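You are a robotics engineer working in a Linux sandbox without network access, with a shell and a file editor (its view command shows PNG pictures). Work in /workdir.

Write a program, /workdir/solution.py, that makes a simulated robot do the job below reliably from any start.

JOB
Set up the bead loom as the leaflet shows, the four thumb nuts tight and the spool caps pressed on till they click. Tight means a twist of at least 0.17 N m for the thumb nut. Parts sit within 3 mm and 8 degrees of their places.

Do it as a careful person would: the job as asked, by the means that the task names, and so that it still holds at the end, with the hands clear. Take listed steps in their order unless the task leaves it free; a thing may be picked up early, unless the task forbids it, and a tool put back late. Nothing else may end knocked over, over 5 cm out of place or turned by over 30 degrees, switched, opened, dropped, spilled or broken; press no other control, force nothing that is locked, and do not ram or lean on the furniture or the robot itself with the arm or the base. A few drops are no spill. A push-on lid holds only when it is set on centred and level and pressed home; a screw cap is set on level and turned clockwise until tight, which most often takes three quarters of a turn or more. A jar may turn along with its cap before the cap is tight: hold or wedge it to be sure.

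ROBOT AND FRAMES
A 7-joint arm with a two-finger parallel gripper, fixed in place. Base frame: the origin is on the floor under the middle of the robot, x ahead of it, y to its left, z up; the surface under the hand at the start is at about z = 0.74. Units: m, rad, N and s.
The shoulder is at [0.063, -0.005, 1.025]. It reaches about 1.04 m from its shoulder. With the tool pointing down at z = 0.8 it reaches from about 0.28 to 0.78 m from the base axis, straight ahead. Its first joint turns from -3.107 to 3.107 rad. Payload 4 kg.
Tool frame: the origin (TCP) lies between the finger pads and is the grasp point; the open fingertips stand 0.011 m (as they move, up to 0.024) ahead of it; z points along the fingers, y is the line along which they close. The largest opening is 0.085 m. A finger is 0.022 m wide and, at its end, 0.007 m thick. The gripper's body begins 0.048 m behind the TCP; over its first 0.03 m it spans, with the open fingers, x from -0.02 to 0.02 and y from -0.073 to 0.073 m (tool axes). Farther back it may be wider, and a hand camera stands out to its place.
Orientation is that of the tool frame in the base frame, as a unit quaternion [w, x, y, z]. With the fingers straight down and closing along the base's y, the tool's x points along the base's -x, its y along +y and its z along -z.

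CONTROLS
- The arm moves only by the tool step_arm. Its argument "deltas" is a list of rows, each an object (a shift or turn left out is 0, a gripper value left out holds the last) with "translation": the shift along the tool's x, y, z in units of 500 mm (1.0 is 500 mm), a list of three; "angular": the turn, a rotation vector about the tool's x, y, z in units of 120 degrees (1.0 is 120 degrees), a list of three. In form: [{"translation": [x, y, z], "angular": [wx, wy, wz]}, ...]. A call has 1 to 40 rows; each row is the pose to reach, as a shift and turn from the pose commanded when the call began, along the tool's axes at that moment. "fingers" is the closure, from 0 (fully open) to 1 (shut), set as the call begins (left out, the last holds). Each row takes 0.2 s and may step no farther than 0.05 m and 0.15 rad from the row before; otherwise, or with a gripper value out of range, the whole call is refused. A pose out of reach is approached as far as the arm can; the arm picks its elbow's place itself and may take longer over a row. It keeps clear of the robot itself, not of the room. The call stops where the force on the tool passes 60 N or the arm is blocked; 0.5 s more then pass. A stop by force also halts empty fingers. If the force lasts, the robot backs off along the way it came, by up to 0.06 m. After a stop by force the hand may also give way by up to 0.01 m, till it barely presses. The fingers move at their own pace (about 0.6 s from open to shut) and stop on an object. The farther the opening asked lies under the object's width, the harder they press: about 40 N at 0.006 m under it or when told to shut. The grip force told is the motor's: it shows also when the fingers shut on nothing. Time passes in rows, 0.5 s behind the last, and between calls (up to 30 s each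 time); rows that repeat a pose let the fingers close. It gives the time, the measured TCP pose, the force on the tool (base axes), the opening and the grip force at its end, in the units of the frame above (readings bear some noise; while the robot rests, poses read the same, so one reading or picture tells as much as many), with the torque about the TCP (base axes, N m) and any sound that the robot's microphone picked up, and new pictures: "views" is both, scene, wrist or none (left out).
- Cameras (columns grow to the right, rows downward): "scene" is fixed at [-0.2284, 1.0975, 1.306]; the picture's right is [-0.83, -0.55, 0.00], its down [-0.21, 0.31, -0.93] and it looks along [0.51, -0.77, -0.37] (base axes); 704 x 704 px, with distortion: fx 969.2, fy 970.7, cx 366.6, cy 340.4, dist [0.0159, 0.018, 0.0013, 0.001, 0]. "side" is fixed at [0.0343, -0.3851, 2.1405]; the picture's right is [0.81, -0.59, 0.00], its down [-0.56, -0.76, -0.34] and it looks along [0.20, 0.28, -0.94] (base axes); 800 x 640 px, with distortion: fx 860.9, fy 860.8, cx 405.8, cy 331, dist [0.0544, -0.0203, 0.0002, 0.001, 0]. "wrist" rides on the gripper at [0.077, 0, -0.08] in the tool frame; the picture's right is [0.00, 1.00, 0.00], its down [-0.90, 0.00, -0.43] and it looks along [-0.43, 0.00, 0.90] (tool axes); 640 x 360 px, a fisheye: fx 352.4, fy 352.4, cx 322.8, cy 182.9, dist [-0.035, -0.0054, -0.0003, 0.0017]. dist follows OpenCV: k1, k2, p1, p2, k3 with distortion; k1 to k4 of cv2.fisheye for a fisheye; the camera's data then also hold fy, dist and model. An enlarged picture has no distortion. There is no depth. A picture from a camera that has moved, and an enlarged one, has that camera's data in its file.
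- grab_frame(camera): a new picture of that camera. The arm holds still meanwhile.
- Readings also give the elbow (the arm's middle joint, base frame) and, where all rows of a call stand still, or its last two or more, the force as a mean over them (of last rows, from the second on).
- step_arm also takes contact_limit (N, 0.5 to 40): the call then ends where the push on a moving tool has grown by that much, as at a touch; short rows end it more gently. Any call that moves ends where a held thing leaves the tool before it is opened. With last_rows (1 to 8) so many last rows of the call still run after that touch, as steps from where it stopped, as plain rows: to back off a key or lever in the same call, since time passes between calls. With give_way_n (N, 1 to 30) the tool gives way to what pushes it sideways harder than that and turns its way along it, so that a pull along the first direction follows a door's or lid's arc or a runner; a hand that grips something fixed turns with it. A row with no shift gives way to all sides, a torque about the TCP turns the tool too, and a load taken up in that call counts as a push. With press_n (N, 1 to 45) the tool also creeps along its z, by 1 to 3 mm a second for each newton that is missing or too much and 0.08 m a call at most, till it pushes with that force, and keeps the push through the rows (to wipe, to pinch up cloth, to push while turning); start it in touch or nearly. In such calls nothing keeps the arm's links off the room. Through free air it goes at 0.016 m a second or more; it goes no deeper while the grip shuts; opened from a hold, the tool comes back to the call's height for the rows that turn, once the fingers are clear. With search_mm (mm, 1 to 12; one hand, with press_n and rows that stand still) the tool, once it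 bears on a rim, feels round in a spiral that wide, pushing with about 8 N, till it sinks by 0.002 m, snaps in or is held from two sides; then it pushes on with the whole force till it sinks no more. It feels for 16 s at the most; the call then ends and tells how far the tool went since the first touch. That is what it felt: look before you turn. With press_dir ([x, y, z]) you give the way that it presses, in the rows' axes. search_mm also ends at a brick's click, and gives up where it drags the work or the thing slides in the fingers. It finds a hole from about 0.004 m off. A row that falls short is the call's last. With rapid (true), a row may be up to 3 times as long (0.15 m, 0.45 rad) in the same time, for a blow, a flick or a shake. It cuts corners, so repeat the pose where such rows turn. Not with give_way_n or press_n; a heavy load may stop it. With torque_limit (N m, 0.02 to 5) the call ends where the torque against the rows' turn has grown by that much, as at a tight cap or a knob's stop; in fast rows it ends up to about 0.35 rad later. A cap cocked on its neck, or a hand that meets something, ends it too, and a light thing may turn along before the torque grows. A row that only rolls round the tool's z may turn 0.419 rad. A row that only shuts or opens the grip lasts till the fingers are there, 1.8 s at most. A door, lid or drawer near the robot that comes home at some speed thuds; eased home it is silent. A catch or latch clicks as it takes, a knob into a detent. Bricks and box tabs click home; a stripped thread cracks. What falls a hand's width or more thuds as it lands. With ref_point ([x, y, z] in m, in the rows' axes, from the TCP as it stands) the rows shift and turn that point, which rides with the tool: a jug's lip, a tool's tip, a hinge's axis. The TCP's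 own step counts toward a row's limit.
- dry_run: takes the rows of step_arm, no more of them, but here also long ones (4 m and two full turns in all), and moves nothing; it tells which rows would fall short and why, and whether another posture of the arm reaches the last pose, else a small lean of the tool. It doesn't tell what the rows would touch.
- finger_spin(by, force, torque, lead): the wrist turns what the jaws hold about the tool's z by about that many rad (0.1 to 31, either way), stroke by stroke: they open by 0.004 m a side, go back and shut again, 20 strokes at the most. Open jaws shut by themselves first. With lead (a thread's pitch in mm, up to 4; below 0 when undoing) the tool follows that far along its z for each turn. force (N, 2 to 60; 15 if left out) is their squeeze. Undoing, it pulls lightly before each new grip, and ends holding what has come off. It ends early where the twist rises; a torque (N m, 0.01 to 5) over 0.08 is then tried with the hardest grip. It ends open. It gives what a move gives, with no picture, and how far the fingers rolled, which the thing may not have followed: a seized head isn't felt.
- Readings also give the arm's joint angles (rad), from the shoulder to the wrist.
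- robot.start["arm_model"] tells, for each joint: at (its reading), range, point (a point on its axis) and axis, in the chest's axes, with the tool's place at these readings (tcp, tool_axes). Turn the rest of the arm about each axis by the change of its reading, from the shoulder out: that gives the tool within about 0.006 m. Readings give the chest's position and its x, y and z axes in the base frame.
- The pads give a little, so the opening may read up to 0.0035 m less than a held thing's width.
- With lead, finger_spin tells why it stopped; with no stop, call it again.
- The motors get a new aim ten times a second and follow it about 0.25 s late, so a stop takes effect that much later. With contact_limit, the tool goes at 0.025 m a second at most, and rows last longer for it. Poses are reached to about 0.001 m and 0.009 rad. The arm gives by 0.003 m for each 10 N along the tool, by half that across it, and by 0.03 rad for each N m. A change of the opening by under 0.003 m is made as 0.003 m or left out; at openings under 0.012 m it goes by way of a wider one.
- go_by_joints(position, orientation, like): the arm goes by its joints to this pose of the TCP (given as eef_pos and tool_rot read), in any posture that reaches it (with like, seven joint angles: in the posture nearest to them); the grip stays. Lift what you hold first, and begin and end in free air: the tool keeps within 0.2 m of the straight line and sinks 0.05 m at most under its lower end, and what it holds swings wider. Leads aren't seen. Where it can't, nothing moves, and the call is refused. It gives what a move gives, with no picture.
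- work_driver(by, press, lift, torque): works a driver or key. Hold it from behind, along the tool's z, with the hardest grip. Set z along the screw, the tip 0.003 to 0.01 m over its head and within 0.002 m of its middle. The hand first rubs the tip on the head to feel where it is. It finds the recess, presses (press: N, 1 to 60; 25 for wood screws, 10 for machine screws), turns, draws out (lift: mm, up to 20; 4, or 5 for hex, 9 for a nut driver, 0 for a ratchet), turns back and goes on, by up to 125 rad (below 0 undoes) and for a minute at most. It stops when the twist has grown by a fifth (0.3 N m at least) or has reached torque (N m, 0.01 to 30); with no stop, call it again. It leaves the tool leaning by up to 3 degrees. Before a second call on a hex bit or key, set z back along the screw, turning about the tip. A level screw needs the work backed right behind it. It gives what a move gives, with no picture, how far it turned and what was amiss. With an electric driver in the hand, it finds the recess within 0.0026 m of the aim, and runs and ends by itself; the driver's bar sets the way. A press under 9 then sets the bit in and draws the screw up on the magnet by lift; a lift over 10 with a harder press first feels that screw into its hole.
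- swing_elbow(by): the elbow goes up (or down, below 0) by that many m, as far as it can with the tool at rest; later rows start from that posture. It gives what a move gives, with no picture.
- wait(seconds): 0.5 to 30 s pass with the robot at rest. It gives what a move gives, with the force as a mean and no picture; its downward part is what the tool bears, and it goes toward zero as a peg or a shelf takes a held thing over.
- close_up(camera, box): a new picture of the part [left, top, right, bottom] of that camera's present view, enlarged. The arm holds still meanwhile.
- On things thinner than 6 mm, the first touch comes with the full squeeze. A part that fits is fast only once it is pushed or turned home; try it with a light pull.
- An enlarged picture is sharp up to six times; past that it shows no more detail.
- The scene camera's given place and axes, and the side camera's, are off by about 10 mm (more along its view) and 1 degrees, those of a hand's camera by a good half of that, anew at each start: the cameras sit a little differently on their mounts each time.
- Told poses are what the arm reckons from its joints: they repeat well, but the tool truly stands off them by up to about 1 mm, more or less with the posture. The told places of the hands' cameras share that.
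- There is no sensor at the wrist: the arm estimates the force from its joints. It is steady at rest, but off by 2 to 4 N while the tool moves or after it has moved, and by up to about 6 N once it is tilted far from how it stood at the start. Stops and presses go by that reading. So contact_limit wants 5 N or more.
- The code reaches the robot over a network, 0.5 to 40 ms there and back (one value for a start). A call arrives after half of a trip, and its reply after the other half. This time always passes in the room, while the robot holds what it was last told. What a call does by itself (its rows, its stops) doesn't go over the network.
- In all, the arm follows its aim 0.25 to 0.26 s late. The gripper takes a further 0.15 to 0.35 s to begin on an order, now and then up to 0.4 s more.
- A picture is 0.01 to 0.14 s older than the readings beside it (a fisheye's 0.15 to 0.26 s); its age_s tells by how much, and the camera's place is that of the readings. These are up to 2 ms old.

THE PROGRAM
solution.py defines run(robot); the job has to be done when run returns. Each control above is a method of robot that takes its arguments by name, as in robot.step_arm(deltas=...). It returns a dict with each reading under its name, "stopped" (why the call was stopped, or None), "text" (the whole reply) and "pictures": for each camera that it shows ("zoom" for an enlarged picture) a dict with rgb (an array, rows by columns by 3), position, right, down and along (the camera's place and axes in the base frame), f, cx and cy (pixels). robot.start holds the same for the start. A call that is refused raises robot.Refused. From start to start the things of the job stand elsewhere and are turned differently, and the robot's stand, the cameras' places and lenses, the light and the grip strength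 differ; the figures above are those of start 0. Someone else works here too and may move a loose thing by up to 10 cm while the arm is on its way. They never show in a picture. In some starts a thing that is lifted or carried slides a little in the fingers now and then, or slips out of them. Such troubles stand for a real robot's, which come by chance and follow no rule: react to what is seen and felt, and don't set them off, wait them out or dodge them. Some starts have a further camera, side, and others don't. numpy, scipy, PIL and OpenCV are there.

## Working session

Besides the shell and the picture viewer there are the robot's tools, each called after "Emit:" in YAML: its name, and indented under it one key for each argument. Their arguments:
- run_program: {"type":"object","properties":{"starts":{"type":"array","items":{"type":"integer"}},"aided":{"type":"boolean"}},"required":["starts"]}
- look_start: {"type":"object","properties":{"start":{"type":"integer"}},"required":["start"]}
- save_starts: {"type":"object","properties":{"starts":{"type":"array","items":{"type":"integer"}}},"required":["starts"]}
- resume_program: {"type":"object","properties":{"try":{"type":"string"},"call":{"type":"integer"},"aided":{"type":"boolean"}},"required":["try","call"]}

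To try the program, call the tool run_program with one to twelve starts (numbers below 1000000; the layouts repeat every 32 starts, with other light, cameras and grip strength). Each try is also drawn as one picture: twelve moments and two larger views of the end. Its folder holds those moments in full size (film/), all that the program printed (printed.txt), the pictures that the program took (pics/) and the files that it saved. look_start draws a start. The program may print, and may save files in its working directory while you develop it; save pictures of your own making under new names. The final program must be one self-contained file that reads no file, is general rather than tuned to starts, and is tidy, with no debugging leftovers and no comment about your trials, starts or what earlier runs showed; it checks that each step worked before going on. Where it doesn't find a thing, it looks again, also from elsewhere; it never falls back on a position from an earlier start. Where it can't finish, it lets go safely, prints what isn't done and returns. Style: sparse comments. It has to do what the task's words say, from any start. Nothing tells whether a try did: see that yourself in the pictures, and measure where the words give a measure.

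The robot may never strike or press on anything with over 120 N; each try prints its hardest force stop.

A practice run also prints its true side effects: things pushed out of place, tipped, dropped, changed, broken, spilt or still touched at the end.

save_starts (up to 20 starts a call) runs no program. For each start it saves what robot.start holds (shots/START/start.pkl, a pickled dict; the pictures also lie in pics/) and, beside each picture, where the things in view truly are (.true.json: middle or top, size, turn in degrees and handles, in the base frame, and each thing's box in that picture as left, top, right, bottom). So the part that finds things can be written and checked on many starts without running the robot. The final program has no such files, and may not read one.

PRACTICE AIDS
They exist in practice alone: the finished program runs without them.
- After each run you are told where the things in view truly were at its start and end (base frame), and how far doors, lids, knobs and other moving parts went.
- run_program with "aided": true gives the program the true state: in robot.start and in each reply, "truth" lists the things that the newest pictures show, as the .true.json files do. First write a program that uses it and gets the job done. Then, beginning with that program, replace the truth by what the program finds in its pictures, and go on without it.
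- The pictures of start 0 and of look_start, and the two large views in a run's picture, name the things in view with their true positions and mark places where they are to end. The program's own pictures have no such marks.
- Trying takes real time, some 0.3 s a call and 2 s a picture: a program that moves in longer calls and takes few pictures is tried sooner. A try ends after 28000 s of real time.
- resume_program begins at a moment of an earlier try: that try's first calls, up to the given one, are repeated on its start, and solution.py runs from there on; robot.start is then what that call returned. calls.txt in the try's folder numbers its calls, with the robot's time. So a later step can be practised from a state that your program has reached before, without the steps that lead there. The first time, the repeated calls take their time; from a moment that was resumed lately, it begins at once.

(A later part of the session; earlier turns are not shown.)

```bash
cd /workdir; ls; ls src dev; cat build.sh; wc -l src/*.py; ls runs 2>/dev/null | tail -5
```

```text
build.sh
dev
pics
runs
shots
solution.py
src
start0
dev:
all.sh
all_scene.sh
base0.py
base1.py
cal.pkl
chaos.py
dbg.py
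errs.sh
hand.py
lib.py
m1.py
m2.py
m3.py
m4.py
mon.sh
nutlab.py
pm.py
scene0.pkl
scene1.pkl
scene10.pkl
scene11.pkl
scene12.pkl
scene13.pkl
scene14.pkl
scene15.pkl
scene16.pkl
scene17.pkl
scene18.pkl
scene19.pkl
scene2.pkl
scene20.pkl
scene21.pkl
scene22.pkl
scene23.pkl
scene24.pkl
scene25.pkl
scene26.pkl
scene27.pkl
scene28.pkl
scene29.pkl
scene3.pkl
scene30.pkl
scene31.pkl
scene4.pkl
scene5.pkl
scene6.pkl
scene7.pkl
scene8.pkl
scene9.pkl
src_042
sub.py
t_plan.py
t_scene.py
tile.py
toplab.py
trace.py
x_near.py
x_survey.py

src:
10_geom.py
20_shape.py
25_models.py
30_view.py
35_scene.py
37_hunt.py
40_arm.py
50_space.py
55_plan.py
60_job.py
#!/bin/bash
# build.sh [extra dev files...] -> solution.py
cd /workdir
cat src/*.py "$@" > solution.py
python3 -c "import ast;ast.parse(open('solution.py').read())" && wc -l solution.py
   114 src/10_geom.py
   151 src/20_shape.py
   149 src/25_models.py
   193 src/30_view.py
   414 src/35_scene.py
   105 src/37_hunt.py
   300 src/40_arm.py
    65 src/50_space.py
   348 src/55_plan.py
   607 src/60_job.py
  2446 total
044_start90
044_start91
044_start92
045_start85
046_start85
```

```bash
cd /workdir; cat src/60_job.py
```

```text
# ---------------------------------------------------------------- the job

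SURVEY_HEIGHT, SURVEY_SHIFTS = 1.10, (0.0, 0.04, -0.04, 0.08)
PATIENCE = 30
SQUEEZE = 7 * MM
PITCH = HANDLING[NUT].proud / 6
TIGHT, TIPS_APART, PAD_GIVE = 0.23, 6 * MM, 1.6 * MM
BALL = np.array(list(itertools.product((-1, 1), repeat=3))) * 0.75
SLIDES = list(itertools.product(np.arange(-9, 10, 3) * MM, np.arange(-8, 13, 4) * MM, np.arange(-24, 25, 8) * DEG))


class Trouble(Exception):
    """Something isn't as expected, so the table has to be looked over again."""


class Job:
    def __init__(self, robot):
        self.arm = Arm(robot, self.watch_hold)
        self.random = np.random.default_rng(0)
        self.scene = self.held = None
        self.calibrated, self.surveys, self.clicks_spent = False, 0, 0
        self.planners, self.nut_heights = {}, {}

    # ------------------------------------------------------------ moving

    def planner(self, without=None):
        scene = self.scene
        key = b''.join(pose.round(3).tobytes() for _, pose in scene.solids(without=without))
        if key not in self.planners:
            self.planners = dict(list(self.planners.items())[-1:])
            self.planners[key] = Planner(self.arm.kinematics, scene, self.random, without)
        return self.planners[key]

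    def outline(self, opening=None):
        """Points of the hand and of what it holds."""
        points = [hand_points(width) for width in (self.arm.opening, opening) if width is not None]
        if self.held:
            rims = apply(self.held.pose, self.held.shape.rims)
            points.append(np.c_[rims, np.full(len(rims), MM)])
        return np.vstack(points)

    def grips(self, width):
        return -4 * MM < self.arm.opening - width < 2 * MM

    def watch_hold(self):
        if self.held and self.arm.opening < self.held.width - 4 * MM:
            name, self.held = self.held.kind.name, None
            raise Trouble(f'the {name} slipped out of the fingers')

    def renew_grip(self):
        if self.held and 'left the tool' in self.arm.reading['text']:
            self.arm.set_opening(self.held.width - SQUEEZE)

    def try_going(self, goal, opening=None):
        """False if no free way leads to the goal."""
        arm, fingers = self.arm, {} if opening is None else dict(fingers=closure(opening))
        for _ in range(3):
            if abs(arm.joints[2]) > 0.6:
                arm.call('swing_elbow', by=0.3)
            rows = self.planner().route(arm, goal, self.outline(opening), self.held)
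            if rows is None:
                return False
            arrived = arm.follow(rows, 2, **fingers)
            stopped = arm.reading['stopped']
            self.renew_grip()
            if arrived:
                return True
            if stopped and 'left the tool' not in stopped:
                break
            arm.rest()
        raise Trouble('a move fell short')

    def go(self, goal, opening=None):
        if not self.try_going(goal, opening):
            raise Trouble('no free way')

    def feel_down(self, goal, limit=6):
        """Goes gently toward the goal. Tells how far above it the tool ends."""
        self.arm.line(goal, 0.005, contact_limit=limit)
        return self.arm.tool[2, 3] - goal[2, 3]

    def come_to(self, goal):
        """Goes gently down to a pose, and exactly so. False if something is in the way."""
        arrived = any(self.feel_down(goal) < 1.5 * MM for _ in range(2))
        if arrived:
            self.arm.place_exactly(goal)
        return arrived

    def back_off(self, by=0.05):
        self.arm.line(shifted(self.arm.aim, by * way_out(self.arm.aim)), 0.015)

    def let_go(self):
        """Opens the fingers and leaves the part where it is."""
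        arm, held = self.arm, self.held
        arm.rest()
        thing = Thing(held.kind, arm.tool @ held.pose)
        arm.set_opening(min(arm.opening + RELEASE, FULL_OPENING))
        self.scene.loose.append(thing)
        self.held = None
        self.back_off()
        return thing

    # ------------------------------------------------------------ looking

    def sweep(self, shift):
        arm, views = self.arm, []
        stops = [[0.52 + shift, side * azimuth * DEG, SURVEY_HEIGHT, 0, 0, side * 90 * DEG]
                 for side in (1, -1) for azimuth in np.linspace(62, -40, 6)]
        goals = arm.kinematics.poses_at(stops)
        if not (self.scene and self.try_going(goals[0], FULL_OPENING) and abs(arm.joints[2]) < 0.6):
            arm.line(shifted(arm.aim, (SURVEY_HEIGHT - arm.aim[2, 3]) * EZ), fingers=0.0)
            arm.unwind(goals[0])
        for goal in goals:
            arm.follow(arm.kinematics.rows_along(arm.ends(goal)), 2)
            views += [arm.close_up(box) for box in ([70, 0, 330, 260], [316, 0, 576, 260])]
        return views

    def circle_bed(self):
        arm, views = self.arm, []
        middle = self.scene.bed[:3, 3] + 0.03 * EZ
        for yaw, slant in ((-2.7, 35), (-1.5, 5), (-1.5, 38), (0.0, 0), (1.5, 38), (2.7, 5)):
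            for distance in (0.36, 0.42):
                goal = arm.viewpoint(middle, distance, np.arctan2(middle[1], middle[0]) + yaw, slant * DEG)
                clear = self.planner().space.room(goal[None], self.outline(), 0.04)[0] > 0.04
                if clear and arm.kinematics.postures(goal)[1] > 0.03 and self.try_going(goal):
                    views += [arm.close_up(box) for box in ([90, 0, 340, 250], [306, 0, 556, 250])]
                    break
        return views

    def survey(self):
        """Looks the whole table over, each time from another line."""
        self.surveys += 1
        wide = self.sweep(SURVEY_SHIFTS[(self.surveys - 1) % len(SURVEY_SHIFTS)])
        scene, before = Scene(wide), self.scene
        scene.find_table(wide)
        rough = scene.find_bed(wide)
        if self.calibrated:
            scene.bed, scene.fitted = before.bed, before.fitted
            poses = [before.bed] + [rough @ half for half in spins([0, np.pi]) if rough is not None]
            scene.follow_bed(poses, wide, [10, 10, 7, 5, 4, 3, 2, 1.5, 1])
        elif rough is None:
            raise Trouble('the bed is not in sight')
        else:
            scene.bed = rough
        scene.find_leaflet(wide)
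        self.scene, self.planners = scene, {}
        views = wide + self.circle_bed()
        if self.calibrated:
            self.track_bed(views)
        elif not scene.settle_bed(scene.bed, views):
            raise Trouble('the bed is not clear to see')
        self.calibrated = True
        scene.find_table(wide)
        scene.find_leaflet(wide)
        scene.find_mats(wide)
        scene.find_clutter(wide)
        self.find_seated(views)
        scene.find_parts(views)
        hunt_parts(scene, views)
        scene.find_clutter(wide)
        self.planners = {}

    def find_seated(self, views):
        """Looks for parts that sit in seats which aren't yet known to be taken."""
        scene, kind = self.scene, self.next_kind()
        scene.read(views, scene.things)
        for seat in self.open_seats(kind) if kind else []:
            thing = scene.confirm(kind, [shifted(scene.bed @ seat, rise * MM * EZ) for rise in (0, 2.5, 5)], views, scene.solids())
            if thing:
                scene.loose.append(thing)

    def views_around(self, thing):
        """Close pictures of a thing from two sides."""
        views, others = [], self.scene.solids(thing.place, thing)
        marks = thing.place + 0.5 * thing.shape.radius * BALL * [1, 1, 0.3]
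        for _ in range(2):
            vantages = self.planner().vantages(self.arm, thing.place, views, self.outline())
            for tool, eye in itertools.islice(vantages, 200):
                hidden = np.any([shape.hides(apply(inv(pose), eye), apply(inv(pose), marks), 0) for shape, pose in others], 0)
                if hidden.mean() < 0.3 and self.try_going(tool):
                    views.append(self.arm.look(thing.place + (thing.shape.radius + 22 * MM) * BALL))
                    break
        self.scene.read(views, [other for other in self.scene.things if other is not thing])
        return views

    def sightings(self, thing, views):
        """Ever more thorough tries to find a thing anew. Each gives what it found, or None."""
        scene, kind, others = self.scene, thing.kind, self.scene.solids(thing.place, thing)
        homes = [home for seat in self.open_seats(kind) for home in [scene.bed @ seat] if norm(home[:3, 3] - thing.place) < 8 * MM]
        if homes:
            yield scene.confirm(kind, [thing.pose] + homes, views, others)
        yield scene.recognise(kind, thing.place, views, others, thing.pose)
        yield scene.confirm(kind, [thing.pose], views, others)
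        yield best_of(scene.candidates(kind, views, thing))
        yield hunt(scene, kind, views, thing)

    def inspect(self, thing):
        """Finds a loose thing anew from close by."""
        views, best = self.views_around(thing), None
        for found in filter(None, self.sightings(thing, views)):
            best = max(best or found, found, key=lambda one: one.merit)
            if best.support > GOOD_SUPPORT or self.seat_of(best) is not None:
                break
        if best is None:
            raise Trouble(f'the {thing.kind.name} is not where it was')
        thing.pose, thing.support = best.pose, best.support
        if self.scene.on_bed(thing.place):
            self.track_bed(views)

    def see_held(self):
        """Finds how the part lies between the fingers, where it may have slid."""
        held, shape = self.held, self.held.shape
        self.renew_grip()
        view = self.arm.look(apply(self.arm.tool @ held.pose, shape.rims * (1 + 8 * MM / shape.radius)))
        tool, others = view.tool, self.scene.solids(view.tool[:3, 3])
        firm = looseness(np.array([2, 0.3, 1]) * MM, [0.008, 0.06, 0.008], tool[:3, :3])

        def fitted(pose, reaches):
            pose = fit(shape, pose, [view], reaches, firm, others)
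            return edge_support(shape, pose, [view], others)[0], pose

        found = [fitted(tool @ held.pose, [1.5, 1, 0.7, 0.5, 0.35, 0.3])]
        if found[0][0] < 0.72:
            pad = frame(0.015 * EZ)
            rough = [fitted(tool @ pad @ frame([x, 0, z], turn(EY * pitch)) @ inv(pad) @ held.pose, [2, 1.3, 0.8]) for x, z, pitch in SLIDES]
            for _, pose in sorted(rough, key=lambda pair: -pair[0])[:5]:
                support, pose = fitted(pose, [1, 0.7, 0.5, 0.35, 0.3])
                found.append((support - 0.04, pose))
        held.support, pose = max(found, key=lambda pair: pair[0])
        if held.support < 0.42:
            raise Trouble(f'the {held.kind.name} is not clear to see in the fingers')
        held.pose = inv(tool) @ pose

    def track_bed(self, views):
        if not self.scene.follow_bed([self.scene.bed], views, [3, 2, 1.5, 1, 0.6, 0.4, 0.3]):
            raise Trouble('the bed is not where it was')

    # ------------------------------------------------------------ handling

    def pick(self, thing, grasp):
        arm, scene, shape = self.arm, self.scene, thing.shape
        way = way_out(grasp.pose @ grasp.hold)
        self.go(shifted(grasp.pose @ grasp.hold, 0.05 * way), grasp.opening)
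        view = arm.look(thing.place + (shape.radius + 12 * MM) * BALL)
        others = scene.solids(thing.place, thing)
        pose = fit(shape, grasp.pose, [view], [2, 1.5, 1, 0.7, 0.5], looseness([1.5 * MM, 1.5 * MM, 0.6 * MM], 0.01), others)
        if edge_support(shape, pose, [view], others)[0] < 0.6 * thing.support:
            return False
        goal = pose @ grasp.hold
        arm.line(shifted(goal, 0.04 * way))
        if self.feel_down(goal) < 2.5 * MM:
            arm.set_opening(grasp.width - SQUEEZE)
            if self.grips(grasp.width):
                scene.loose.remove(thing)
                self.held = Held(thing.kind, inv(grasp.hold), grasp.width)
                self.held.pose[::2, 3] = (inv(arm.tool) @ pose)[::2, 3]
                rods = TABLE + (ROD_TOP + 10) * MM - apply(pose, shape.rims)[:, 2].min()
                self.back_off(max(0.025, rods * scene.on_bed(thing.place)))
                return True
            arm.set_opening(grasp.opening)
        self.back_off()
        return False

    def set_down(self):
        """Sets the held part down in a free place, as near to upright as it can get."""
        arm, held = self.arm, self.held
        thing, hold = Thing(held.kind, arm.tool @ held.pose), inv(held.pose)
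        worth, *landing = self.planner().landings(thing, hold[None], held.width)[0]
        if not np.isfinite(worth):
            landing = 0.0, self.outline()[:, 2].max(), 0
        spots = self.planner().spots(thing, hold, held.width, *landing)
        goal = next((spot for spot in spots if self.try_going(shifted(spot, 0.025 * EZ))), None)
        if goal is None:
            raise Trouble('there is no free place')
        arm.rest()
        arrived = any(self.feel_down(goal) < 6 * MM for _ in range(2))
        self.let_go()
        if not arrived:
            raise Trouble(f'the {held.kind.name} came down too soon')

    def shove(self, thing):
        """Pushes or drags a part that can't be grasped toward open ground."""
        arm, option = self.arm, self.planner(thing).shove(thing)
        if option is None:
            raise Trouble(f'the {thing.kind.name} cannot be reached')
        start, way, off, _ = option
        back = -SHOVE_REACH * start[:3, 2]
        self.go(shifted(start, off + back), 0.0)
        if arm.line(shifted(start, off), 0.005, contact_limit=10):
            arm.follow([start] + straight(start, shifted(start, way), 0.005), contact_limit=25 if off[2] else 10)
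            thing.pose = shifted(thing.pose, (arm.tool - start)[:3, 3] * [0.8, 0.8, 0])
            arm.line(shifted(arm.aim, off))
        arm.line(shifted(arm.aim, back), 0.015)

    def line_up(self, seats):
        """Brings the held part over the best of the seats. Gives its pose in that seat, in the bed's frame, or None
        if it meets something on the way."""
        arm, held, handling = self.arm, self.held, HANDLING[self.held.kind]
        _, _, target = self.planner().seating(held.kind, seats, inv(held.pose))
        if target is None:
            raise Trouble('no seat is in reach')
        mouth = shifted(self.scene.bed @ target @ inv(held.pose), handling.travel * EZ)
        least = (ROD_TOP + 12) * MM - apply(target, held.shape.rims)[:, 2].min() - handling.travel
        for rise in max(least, 0.02) + np.arange(0, 0.1, 0.01):
            stops = np.array([shifted(mouth, rise * EZ + side * mouth[:3, 1]) for side in (0.025, 0, -0.025)])
            if (self.planner().space.room(stops, self.outline(), 0.012) > 0.006).all():
                break
        sides = sorted(stops[::2], key=lambda stop: norm(stop[:3, 3] - arm.tool[:3, 3]))
        around = self.scene.bed[:3, 3] * EZ + mouth[:3, 3] * [1, 1, 0] + [0.1, 0.1, 0.06] * BALL + 0.06 * EZ
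        self.go(sides[0])
        views = [arm.look(around, [(held.shape, held.pose)])]
        arm.line(sides[1], settle=2)
        views.append(arm.look(around, [(held.shape, held.pose)]))
        self.see_held()
        self.track_bed(views)
        _, _, target = self.planner().seating(held.kind, [target], inv(held.pose))
        if target is None:
            raise Trouble(f'the {held.kind.name} has slid too far in the fingers')
        mouth = shifted(self.scene.bed @ target @ inv(held.pose), handling.travel * EZ)
        arm.line(shifted(mouth, rise * EZ))
        return target if self.come_to(shifted(mouth, 4 * MM * EZ)) else None

    def jiggle(self, pivot, radius):
        """Works the held part to and fro under a light push."""
        arm = self.arm
        start, lever = arm.aim, frame(pivot)
        phases = np.linspace(0, 4 * np.pi, 21)
        circles = [lever @ frame([size * np.cos(phase), size * np.sin(phase), -2.5 * MM], turn(EZ * 2 * DEG * np.sin(1.5 * phase)))
                   for phase, size in zip(phases, radius * np.sin(phases / 4) ** 2)]
        arm.follow([circle @ inv(lever) @ start for circle in circles], 1)

    def slide_home(self, target):
        """Lowers the held part into its seat. True if it got there."""
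        arm, held, handling = self.arm, self.held, HANDLING[self.held.kind]
        home, above = shifted(self.scene.bed @ target, handling.proud * EZ), arm.aim
        left = (above @ held.pose)[2, 3] - home[2, 3]
        for _ in range(4):
            way = [left]
            while way[-1] > -1.5 * MM:
                careful = way[-1] < 7 * MM or way[-1] > handling.travel - handling.proud - 3 * MM
                way.append(way[-1] - (1.5 * MM if careful else 5 * MM))
            start = frame([*above[:2, 3], arm.aim[2, 3]], above[:3, :3])
            arm.follow([shifted(start, (z - left) * EZ) for z in way[1:] or way], contact_limit=8)
            self.see_held()
            before, left = left, (arm.tool @ held.pose)[2, 3] - home[2, 3]
            at_mouth = left > handling.travel - handling.proud - 2 * MM
            if left < 2 * MM:
                return True
            if at_mouth and before - left < MM:
                return False
            self.jiggle(apply(home, [-10 * MM * (held.kind is CHEEK), 0, 0]), 2.5 * MM if at_mouth else 1.2 * MM)
            arm.rest()
            left = (arm.tool @ held.pose)[2, 3] - home[2, 3]
        return False

    def fit_held(self, seats):
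        for _ in range(3):
            target = self.line_up(seats)
            self.clicks_spent = self.arm.clicks
            if target is not None and self.slide_home(target):
                return self.inspect(self.let_go())
            self.lift_clear()
        raise Trouble(f'the {self.held.kind.name} does not go in')

    def lift_clear(self):
        """Lifts the hand, and what it holds, above the rods."""
        arm = self.arm
        lowest = apply(arm.tool, self.outline()[:, :3])[:, 2].min()
        arm.line(shifted(arm.aim, max(TABLE + (ROD_TOP + 15) * MM - lowest, 0.01) * EZ), 0.015)

    # ------------------------------------------------------------ securing

    def turning_room(self, thing, place, opening, most):
        """The upright tool pose at a place from which the hand can roll farthest, up to that angle, and how far."""
        tools, free = self.planner(thing).uprights(place, opening)
        if not free.any():
            raise Trouble(f'there is no room for the hand at the {thing.kind.name}')
        first, last = longest_run(free, round(most / YAW_STEP))
        return tools[first], YAW_STEP * (last - first)

    def run_down(self, nut, seat):
        """Runs the nut down its rod, stroke by stroke."""
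        arm, handling = self.arm, HANDLING[NUT]
        opening, lowest = handling.width + 10 * MM, (self.scene.bed @ seat @ handling.grasp)[2, 3]
        start, stroke = self.turning_room(nut, np.r_[nut.place[:2], lowest], opening, 3.0)
        if stroke < 0.5:
            raise Trouble('there is no room to turn the nut')
        height = self.nut_heights.get(seat.tobytes(), handling.proud)
        left, stalls = height / PITCH * 2 * np.pi + 0.3, 0
        self.go(shifted(start, 0.03 * EZ), opening)
        arm.rest()
        if self.feel_down(shifted(start, height * EZ)) > 2.5 * MM:
            raise Trouble('the fingers do not get round the nut')
        while left > 0.1 and stalls < 3:
            arm.rest()
            arm.line(shifted(start, min(left * PITCH / (2 * np.pi), height) * EZ), settle=1)
            arm.set_opening(0.0)
            if not self.grips(handling.width):
                raise Trouble('the nut is not between the fingers')
            asked = min(stroke, left)
            turned = arm.roll(asked, PITCH * asked / (2 * np.pi), torque_limit=0.3)
            arm.set_opening(opening)
            left, stalls = left - turned, stalls + 1 if turned < asked - 0.2 else 0
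            self.nut_heights[seat.tobytes()] = max(left, 0) * PITCH / (2 * np.pi)
            if stalls and left < 1.5:
                break
            arm.roll(-turned)
        self.back_off(0.03)

    def twist_top(self, nut, seat):
        """Twists the nut with the fingertips pressed on its top. Gives the torque, and its height over the seat."""
        arm, home = self.arm, self.scene.bed @ seat
        top = np.r_[nut.place[:2], home[2, 3] + nut.shape.high[2] + finger_tip(TIPS_APART)]
        start, _ = self.turning_room(nut, top, TIPS_APART, 0.8)
        self.go(shifted(start, 0.02 * EZ), TIPS_APART)
        unloaded = np.mean(arm.twist(24))
        arm.place_exactly(shifted(start, 9 * MM * EZ))
        idle = arm.force
        pressed = arm.bear_down(idle + 48 * EZ, top[2] - 5 * MM)
        torque = np.mean(arm.twist(30, idle + 48 * EZ)[12:]) - unloaded if pressed else 0.0
        height = arm.tool[2, 3] - top[2] + PAD_GIVE
        arm.ease_off(idle)
        self.back_off(0.03)
        if height < -3 * MM:
            raise Trouble('the fingertips missed the nut')
        return torque, height

    def tighten(self, nut, seat):
        """Screws the nut on. The pads may slip on its rim before it is tight, so the last twist is given from above.
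        True if the nut is down and that twist was hard enough."""
        self.run_down(nut, seat)
        for _ in range(3):
            torque, height = self.twist_top(nut, seat)
            if not 0.5 * TIGHT < torque < TIGHT:
                break
        self.nut_heights[seat.tobytes()] = np.clip(height, 0.2 * MM, HANDLING[NUT].proud)
        nut.pose[2, 3] += height - self.height_over(nut, seat)
        return torque >= TIGHT and height < 1.8 * MM

    def press(self, cap, seat):
        """Presses the cap down with the shut fingertips till it clicks. True if it is home."""
        arm = self.arm
        top = cap.place + (cap.shape.high[2] + finger_tip(0.0)) * EZ
        start, _ = self.turning_room(cap, top, 0.0, 0.0)
        self.go(shifted(start, 0.05 * EZ), 0.0)
        self.come_to(shifted(start, 3 * MM * EZ))
        idle = arm.force
        for force in (20, 35, 52):
            if not arm.bear_down(idle + force * EZ, top[2] - 7 * MM, True) or arm.clicks > self.clicks_spent:
                break
        clicked, self.clicks_spent = arm.clicks > self.clicks_spent, arm.clicks
        arm.ease_off(idle)
        self.back_off(0.06)
        self.inspect(cap)
        return self.sits_in(cap, seat) and (clicked or self.height_over(cap, seat) < 0.5 * MM)

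    # ------------------------------------------------------------ the order of things

    def open_seats(self, kind):
        taken = [pose[:3, 3] for other, pose in (self.scene.fitted if self.scene else []) if other is kind]
        return [seat for seat in HANDLING[kind].seats if all(norm(seat[:3, 3] - place) > 0.02 for place in taken)]

    def next_kind(self):
        return next((kind for kind in HANDLING if self.open_seats(kind)), None)

    def height_over(self, thing, seat):
        return thing.place[2] - (self.scene.bed @ seat)[2, 3]

    def sits_in(self, thing, seat):
        """A nut or cap counts as soon as it is on its rod, since lifting it might lift the bed."""
        handling = HANDLING[thing.kind]
        off = inv(self.scene.bed) @ thing.pose
        shift = off[:3, 3] - seat[:3, 3]
        if handling.proud:
            return norm(shift[:2]) < 5 * MM and -5 * MM < shift[2] < handling.proud + 5 * MM
        alike = np.einsum('kij,ij->k', (seat @ handling.alike)[:, :3, :3], off[:3, :3]).max()
        return norm(shift[:2]) < 2.9 * MM and abs(shift[2]) < 2.2 * MM and alike > 1 + 2 * np.cos(6 * DEG)

    def best_grasp(self, things):
        """The part that is best taken now and its grasp: straight to a seat, if its turn has come and that can be."""
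        kind = self.next_kind()
        for plan in (lambda planner, thing: thing.kind is kind and planner.fitting_grasp(thing, self.open_seats(kind)), Planner.moving_grasp):
            options = [(thing, grasp) for thing in things for grasp in [plan(self.planner(thing), thing)] if grasp]
            if options:
                return max(options, key=lambda option: option[1].worth)
        return None, None

    def seat_of(self, thing):
        return next((seat for seat in self.open_seats(thing.kind) if self.sits_in(thing, seat)), None)

    def secure(self, thing, seat):
        if not HANDLING[thing.kind].proud or (self.tighten if thing.kind is NUT else self.press)(thing, seat):
            self.scene.loose.remove(thing)
            self.scene.fitted.append((thing.kind, seat))

    def carry(self, thing):
        """Takes the part to a seat, or else to a better place. False if it can't be grasped."""
        self.inspect(thing)
        if self.seat_of(thing) is not None:
            return True
        grasp = self.best_grasp([thing])[1]
        if grasp and self.pick(thing, grasp):
            if grasp.direct:
                self.fit_held(self.open_seats(thing.kind))
            else:
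                self.see_held()
                self.set_down()
        return grasp is not None

    def advance(self, kind):
        """Brings one part of that kind a step nearer to being fitted, or takes what hinders that out of the way.
        Parts on or by the bed go first, before they are walled in."""
        scene = self.scene
        things = [thing for thing in scene.loose if thing.kind is kind]
        for thing in things:
            if self.seat_of(thing) is not None:
                return self.secure(thing, self.seat_of(thing))
        if not things:
            raise Trouble(f'no {kind.name} is in sight')
        movable = [thing for thing in scene.loose if self.seat_of(thing) is None]
        wanted = ([thing for thing in movable if scene.on_bed(thing.place)]
                  or [thing for thing in things if scene.on_bed(thing.place, 0.035)] or things)
        thing = self.best_grasp(wanted)[0] or wanted[self.random.integers(len(wanted))]
        if not self.carry(thing):
            near = [other for other in movable if other is not thing and gap_between(thing, other) < 0.03]
            neighbour = self.best_grasp(near)[0]
            if neighbour:
                self.carry(neighbour)
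            else:
                self.shove(thing)

    def look_over(self):
        """Makes sure that the parts that no rod holds are still in their seats."""
        scene = self.scene
        for entry in [entry for entry in scene.fitted if entry[0] in (ROLLER, TEAL_TIN, RED_TIN)]:
            thing = Thing(entry[0], scene.bed @ entry[1])
            scene.fitted = [other for other in scene.fitted if other is not entry]
            scene.loose.append(thing)
            self.inspect(thing)
            if self.sits_in(thing, entry[1]):
                self.secure(thing, entry[1])

    def get_clear(self):
        """Brings the hand up into free air and puts down what it holds."""
        arm = self.arm
        arm.rest()
        if not self.held:
            arm.set_opening(min(arm.opening + RELEASE, FULL_OPENING))
        if self.scene:
            self.lift_clear()
        if self.held:
            self.set_down()

    def work(self):
        """Goes through the steps. After any trouble it looks the table over and goes on."""
        tries, most, lost, looked_over = 0, 0, True, False
        while tries < PATIENCE and not looked_over:
            tries += 1
            try:
                if lost:
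                    self.get_clear()
                    self.survey()
                    lost = False
                elif self.next_kind():
                    self.advance(self.next_kind())
                    lost = tries % 8 == 0
                else:
                    self.look_over()
                    looked_over, lost = not self.next_kind(), True
            except (Trouble, self.arm.robot.Refused, np.linalg.LinAlgError) as trouble:
                print(f'Looking again: {trouble}.')
                lost = True
            if self.scene and len(self.scene.fitted) > most:
                tries, most = 0, len(self.scene.fitted)

    def lay_down(self):
        if self.held:
            self.feel_down(shifted(self.arm.aim, (TABLE - self.arm.aim[2, 3]) * EZ))
            self.let_go()

    def withdraw(self):
        self.arm.line(shifted(self.arm.aim, max(1.0 - self.arm.aim[2, 3], 0.01) * EZ), settle=2)

    def finish(self):
        """Leaves the hand empty and clear, and tells what isn't done."""
        for step in (self.get_clear, self.lay_down, self.withdraw):
            try:
                step()
            except (Trouble, self.arm.robot.Refused) as trouble:
                print(f'Ending: {trouble}.')
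        left = [f'{len(self.open_seats(kind))} x {kind.name}' for kind in HANDLING if self.open_seats(kind)]
        print('Not done: ' + ', '.join(left) + '.' if left else 'The loom is set up.')


def longest_run(free, most):
    """The ends of the longest run of free places, cut down to that length, and as near to the middle as can be."""
    runs = [(first, last) for first in range(len(free)) for last in range(first, min(first + most + 1, len(free)))
            if free[first:last + 1].all()]
    return max(runs, key=lambda run: (run[1] - run[0], -abs(sum(run) + 1 - len(free))), default=(0, 0))


def run(robot):
    job = Job(robot)
    job.work()
    job.finish()
```

```bash
cd /workdir; ./build.sh dev/trace.py; cat dev/trace.py | head -150; cat dev/errs.sh; df -h /workdir | tail -1; du -sh runs
```

```text
2573 solution.py


# ---- dev tracing (not in the final file)
import re, pickle, time, os, sys, traceback
LOG = open('log.txt', 'w')
class Proxy:
    def __init__(s, robot): s._r = robot; s.n = 0; s.start = robot.start; s.Refused = robot.Refused; s.t = 0; s.truth = None
    def __getattr__(s, name):
        f = getattr(s._r, name)
        def call(**k):
            s.n += 1; r = f(**k); s.t = r.get('t', s.t); s.truth = r.get('truth', s.truth)
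            if name not in ('close_up', 'dry_run'):
                extra = [l for l in r['text'].split('\n') if not l.startswith(('stops so far', 't:', 'eef_pos', 'tool_rot', 'contact_force', 'wrist_torque', 'opening', 'finger_force', 'joint', 'elbow', 'chest', 'mean', 'truth'))]
                if 'press_n' in k and len(k['deltas']) > 1: log('   press', k['press_n'], r['eef_pos'][2], r['contact_force'])
                if extra and any(extra) and name != 'swing_elbow': log('   !', name, re.sub('; the commanded pose[^|]*', '', ' | '.join(extra))[:200], 'F', r.get('contact_force'), 'w', r.get('opening'))
            return r
        return call
P = None
def f3(v): return '(' + ' '.join('%.1f' % x for x in np.ravel(v)) + ')'
def log(*a): print('%d %.0f' % (P.n, P.t), *a, file=LOG, flush=True)
def delta(a, b, axes=np.eye(3)):
    t = twist_between(a, b); return f3(axes.T @ t[:3] * 1e3) + f3(axes.T @ t[3:] / DEG)
def overlay(name, shape, pose, views, others=()):
    ims = []
    for v in views[:3]:
        im = v.rgb[..., ::-1].copy(); m = match_edges(v, shape, pose, .5 * MM, others)
        if m is not None:
            for p, c, o in zip(m['pixels'], m['clear'], m['offsets']):
                cv2.circle(im, tuple(p.round().astype(int).tolist()), 1, (0, 255, 0) if c > .5 and abs(o) < max(.35 * MM, m['pixel']) else (0, 0, 255), -1)
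        ims.append(cv2.resize(im, (480, 480), interpolation=cv2.INTER_AREA))
    if ims: cv2.imwrite('o%04d_%s.jpg' % (P.n, name), np.hstack(ims))
LAST = []
def wrap_method(cls, name, after, before=lambda *a, **k: None):
    if not hasattr(cls, name): return
    f = getattr(cls, name)
    def g(*a, **k):
        b = before(*a, **k)
        try: r = f(*a, **k)
        except Exception as e:
            if not getattr(e, 'logged', 0): log('XX', name, repr(e)); e.logged = 1
            raise
        after(b, r, *a, **k); return r
    setattr(cls, name, g)
def tilt(p): return round(np.arccos(np.clip(p[2, 2], -1, 1)) / DEG)
def keep_view(b, r, *a, **k): LAST.append(r); del LAST[:-4]
wrap_method(Arm, 'close_up', keep_view)
def a_inspect(b, r, job, thing):
    S = job.scene; extra = ''
    if S.on_bed(thing.place):
        off = inv(S.bed) @ thing.pose; seat = min(HANDLING[thing.kind].seats, key=lambda s: norm(s[:3, 3] - off[:3, 3]))
        extra = 'SEAT %s %s' % (f3((off - seat)[:3, 3] * 1e3), job.sits_in(thing, seat))
    log('inspect', thing.kind.name, f3(thing.place * 1e3), 'tilt', tilt(thing.pose), 'moved', f3((thing.place - b[:3, 3]) * 1e3), 'sup %.2f' % thing.support, extra)
    overlay('inspect', thing.shape, thing.pose, LAST[-2:], S.solids(thing.place, thing))
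wrap_method(Job, 'inspect', a_inspect, lambda job, thing: thing.pose.copy())
wrap_method(Job, 'jiggle', lambda b, r, job, p, rad: log('jiggle', rad, 'sank %.1f' % ((b - job.arm.tool[2, 3]) * 1e3), job.arm.force), lambda job, *a: job.arm.tool[2, 3])
wrap_method(Job, 'set_down', lambda b, r, job: log('set down', f3(job.scene.loose[-1].place * 1e3), 'tilt', tilt(job.scene.loose[-1].pose), 'lean %.0f' % (lean_of(job.arm.tool) / DEG)))
WEIGHED = []; ROLLS = []; GRIP = [0]
wrap_method(Arm, 'roll', lambda b, r, arm, by, *a, **k: by > 0 and (ROLLS.append(r), GRIP.__setitem__(0, arm.reading['finger_force'])))
wrap_method(Scene, 'confirm', lambda b, r, s, kind, *a: r and log('confirm', kind.name, 'sup %.2f col %.2f' % (r.support, r.colours / r.shape.radius ** 2)))
wrap_method(Scene, 'weighed', lambda b, r, *a: WEIGHED.append(r.support))
wrap_method(Scene, 'confirm', lambda b, r, s, kind, *a: r or log('unconfirmed', kind.name, '%.2f' % max(WEIGHED or [0])), lambda *a: WEIGHED.clear())
wrap_method(Planner, 'route', lambda b, r, pl, arm, goal, *a: r is None and log('   noroute', f3(arm.joints), f3(pl.kinematics.postures(goal)[0]), f3(goal[:3, 3] * 1e3)))
wrap_method(Job, 'come_to', lambda b, r, job, g: r or log('XX come_to', delta(g, job.arm.tool)))
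wrap_method(Job, 'shove', lambda b, r, job, t: log('SHOVE', t.kind.name, f3(t.place * 1e3)))
wrap_method(Planner, 'shove', lambda b, r, pl, t: r and log('shove plan', 'drag' if r[2][2] else 'push', f3(apply(inv(pl.scene.bed), t.place) * 1e3), 'way', f3(r[1] * 1e3), 'lean %.0f' % (lean_of(r[0]) / DEG)))
plain_hunt = hunt
def hunt(scene, kind, views, without=None):
    r = plain_hunt(scene, kind, views, without)
    log('HUNT', kind.name, len(views), without and '%.2f' % without.support, r and f3(r.place * 1e3) + ' tilt %d sup %.2f' % (tilt(r.pose), r.support)); return r
wrap_method(Job, 'look_over', lambda b, r, job: log('LOOKED OVER', len(job.scene.fitted)))
wrap_method(Job, 'tighten', lambda b, r, job, nut, seat: log('tightened', r))
wrap_method(Job, 'twist_top', lambda b, r, job, *a: log('TIGHTEN', r[0] > TIGHT, 'torque %.3f' % r[0], 'h %.1f' % (r[1] * 1e3)))
wrap_method(Job, 'run_down', lambda b, r, job, nut, seat: (log('ran down', len(ROLLS), '%.2f' % sum(ROLLS), 'grip', GRIP[0]), ROLLS.clear(), checkpoint(job)))
wrap_method(Job, 'press', lambda b, r, job, cap, seat: log('PRESS', r, 'clicks', job.arm.clicks, 'h %.1f' % (job.height_over(cap, seat) * 1e3)))
wrap_method(Arm, 'twist', lambda b, r, arm, *k: log('twist', 'z %.1f' % (arm.tool[2, 3] * 1e3), arm.force, 'lead %.0f' % (arm.lead * 1e3), np.round(np.reshape(r, (3, -1)).mean(1), 2)))
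def a_pick(b, r, job, thing, g):
    log('pick', r, 'lean %.0f' % (lean_of(g.pose @ g.hold) / DEG), 'fit' if g.direct else 'down', 'w %.1f/%.1f' % (job.arm.opening * 1e3, g.width * 1e3), 'F', job.arm.reading['finger_force'], 'q3 %.2f' % job.arm.joints[2])
    if not r: overlay('pick', thing.shape, g.pose, LAST[-1:])
wrap_method(Job, 'pick', a_pick)
def a_held(b, r, job):
    log('held', delta(b, job.held.pose), 'sup %.2f' % job.held.support); overlay('held', job.held.shape, LAST[-1].tool @ job.held.pose, LAST[-1:])
wrap_method(Job, 'see_held', a_held, lambda job: job.held.pose.copy())
def a_bed(b, r, job, views):
    o = job.scene.solids()[:-1]
    log('bed', delta(b, job.scene.bed), 'sup %.2f' % edge_support(BED_SHAPE, job.scene.bed, views, o)[0]); overlay('bed', BED_SHAPE, job.scene.bed, views, o)
wrap_method(Job, 'track_bed', a_bed, lambda job, views: job.scene.bed.copy())
def a_slide(b, r, job, target, *a):
    log('slide', r, 'off', delta(job.scene.bed @ target @ inv(job.held.pose), job.arm.tool, job.arm.tool[:3, :3]), 'F', f3(job.arm.force - b))
wrap_method(Job, 'slide_home', a_slide, lambda job, *a: job.arm.force)
def a_survey(b, r, job, *a):
    log('survey n', len(job.scene.loose), 'fix', delta(np.eye(4), job.arm.fix), 'bed', f3(job.scene.bed[:3, 3] * 1e3)); checkpoint(job)
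wrap_method(Job, 'survey', a_survey)
def checkpoint(job):
    s = job.scene; a = job.arm
    d = dict(scene={k: v for k, v in s.__dict__.items() if k not in ('evidence', 'loose', 'fitted', 'mats')}, loose=[(t.kind.name, t.pose) for t in s.loose], sups=[t.support for t in s.loose],
             fitted=[(k.name, p) for k, p in s.fitted], arm={k: v for k, v in a.__dict__.items() if k not in ('robot', 'reading', 'kinematics', 'watch')}, kin=a.kinematics.__dict__,
             held=job.held and (job.held.kind.name, job.held.pose, job.held.width))
    import zlib
    open('state%04d.pkl' % P.n, 'wb').write(zlib.compress(pickle.dumps(d), 1))
wrap_method(Job, 'advance', lambda b, r, job, kind: (log('-- done', kind.name, len(job.scene.fitted)), checkpoint(job)))
wrap_method(Arm, 'follow', lambda b, r, arm, poses, *a, **k: r or arm.reading['stopped'] or log('   short', delta(list(poses)[-1], arm.tool), f3(arm.joints)))
def restore(robot, path):
    import zlib
    d = pickle.loads(zlib.decompress(open(path, 'rb').read())); K = {k.name: k for k in KINDS}
    kin = Kinematics.__new__(Kinematics); kin.__dict__ = d['kin']
    arm = Arm.__new__(Arm); arm.__dict__ = dict(d['arm'], robot=robot, reading=robot.start, kinematics=kin)
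    old = Arm.__init__, Arm.__new__
    Arm.__init__ = lambda self, robot, watch: self.__dict__.update(arm.__dict__, watch=watch, lead=0.0); job = Job(robot); Arm.__init__ = old[0]
    s = Scene.__new__(Scene); s.__dict__ = dict(d['scene'], evidence=evidence_table(), mats=[], loose=[Thing(K[n], p) for n, p in d['loose']], fitted=[(K[n], p) for n, p in d['fitted']])
    for t, v in zip(s.loose, d.get('sups', [])): t.support = v
    job.scene = s; job.held = d['held'] and Held(K[d['held'][0]], *d['held'][1:]); job.calibrated = True; job.arm.clicks = 0
    return job
real_run = run
def run(robot):
    global P
    P = Proxy(robot); t0 = time.process_time()
    try: experiment(P)
    except Exception: log(traceback.format_exc()); print(traceback.format_exc()[-400:])
    log('cpu %.0f' % (time.process_time() - t0))
def experiment(robot): real_run(robot)
def b_watch(job):
    if job.held and job.arm.opening < job.held.width - 4 * MM: log('XX slip at', f3(job.arm.tool[:3, 3] * 1e3), 'front %.0f' % (job.scene.front * 1e3))
wrap_method(Job, 'watch_hold', lambda *a: None, b_watch)
wrap_method(Arm, 'unwind', lambda b, r, arm, g: log('unwind', f3(arm.joints)))
import resource
wrap_method(Job, 'finish', lambda b, r, job: log('rss', resource.getrusage(resource.RUSAGE_SELF).ru_maxrss // 1024))
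wrap_method(Job, 'feel_down', lambda b, r, job, g, *a: r > 1.5 * MM and log('   felt %.1f of %.1f' % (r * 1e3, (b[0] - g[2, 3]) * 1e3), 'F', f3(b[1]), f3(job.arm.force), 'lean %.0f' % (lean_of(g) / DEG)), lambda job, *a: (job.arm.tool[2, 3], job.arm.force))
#!/bin/bash
# errs.sh RUN : short digest of each start of a run
for d in /workdir/runs/$1_start*; do echo "== $(basename $d) $(tail -1 $d/log.txt)"
echo "  tight: $(grep -h TIGHTEN $d/log.txt | awk '{printf "%s:%s/%s ", substr($4,1,1), $6, $8}') caps: $(grep -h PRESS $d/log.txt | awk '{printf "%s:%s/%s ", substr($4,1,1), $6, $8}')"
grep -h "XX\|HUNT\|shove plan\|pick False\|slide False\|SEAT.*False\|   short\|Traceback\|heard: [^s]\|60 N\|blocked" $d/log.txt | cut -c1-${2:-130} | head -${3:-14}; done
/dev/vda        252G   17G   65G  21% /
15G	runs
```

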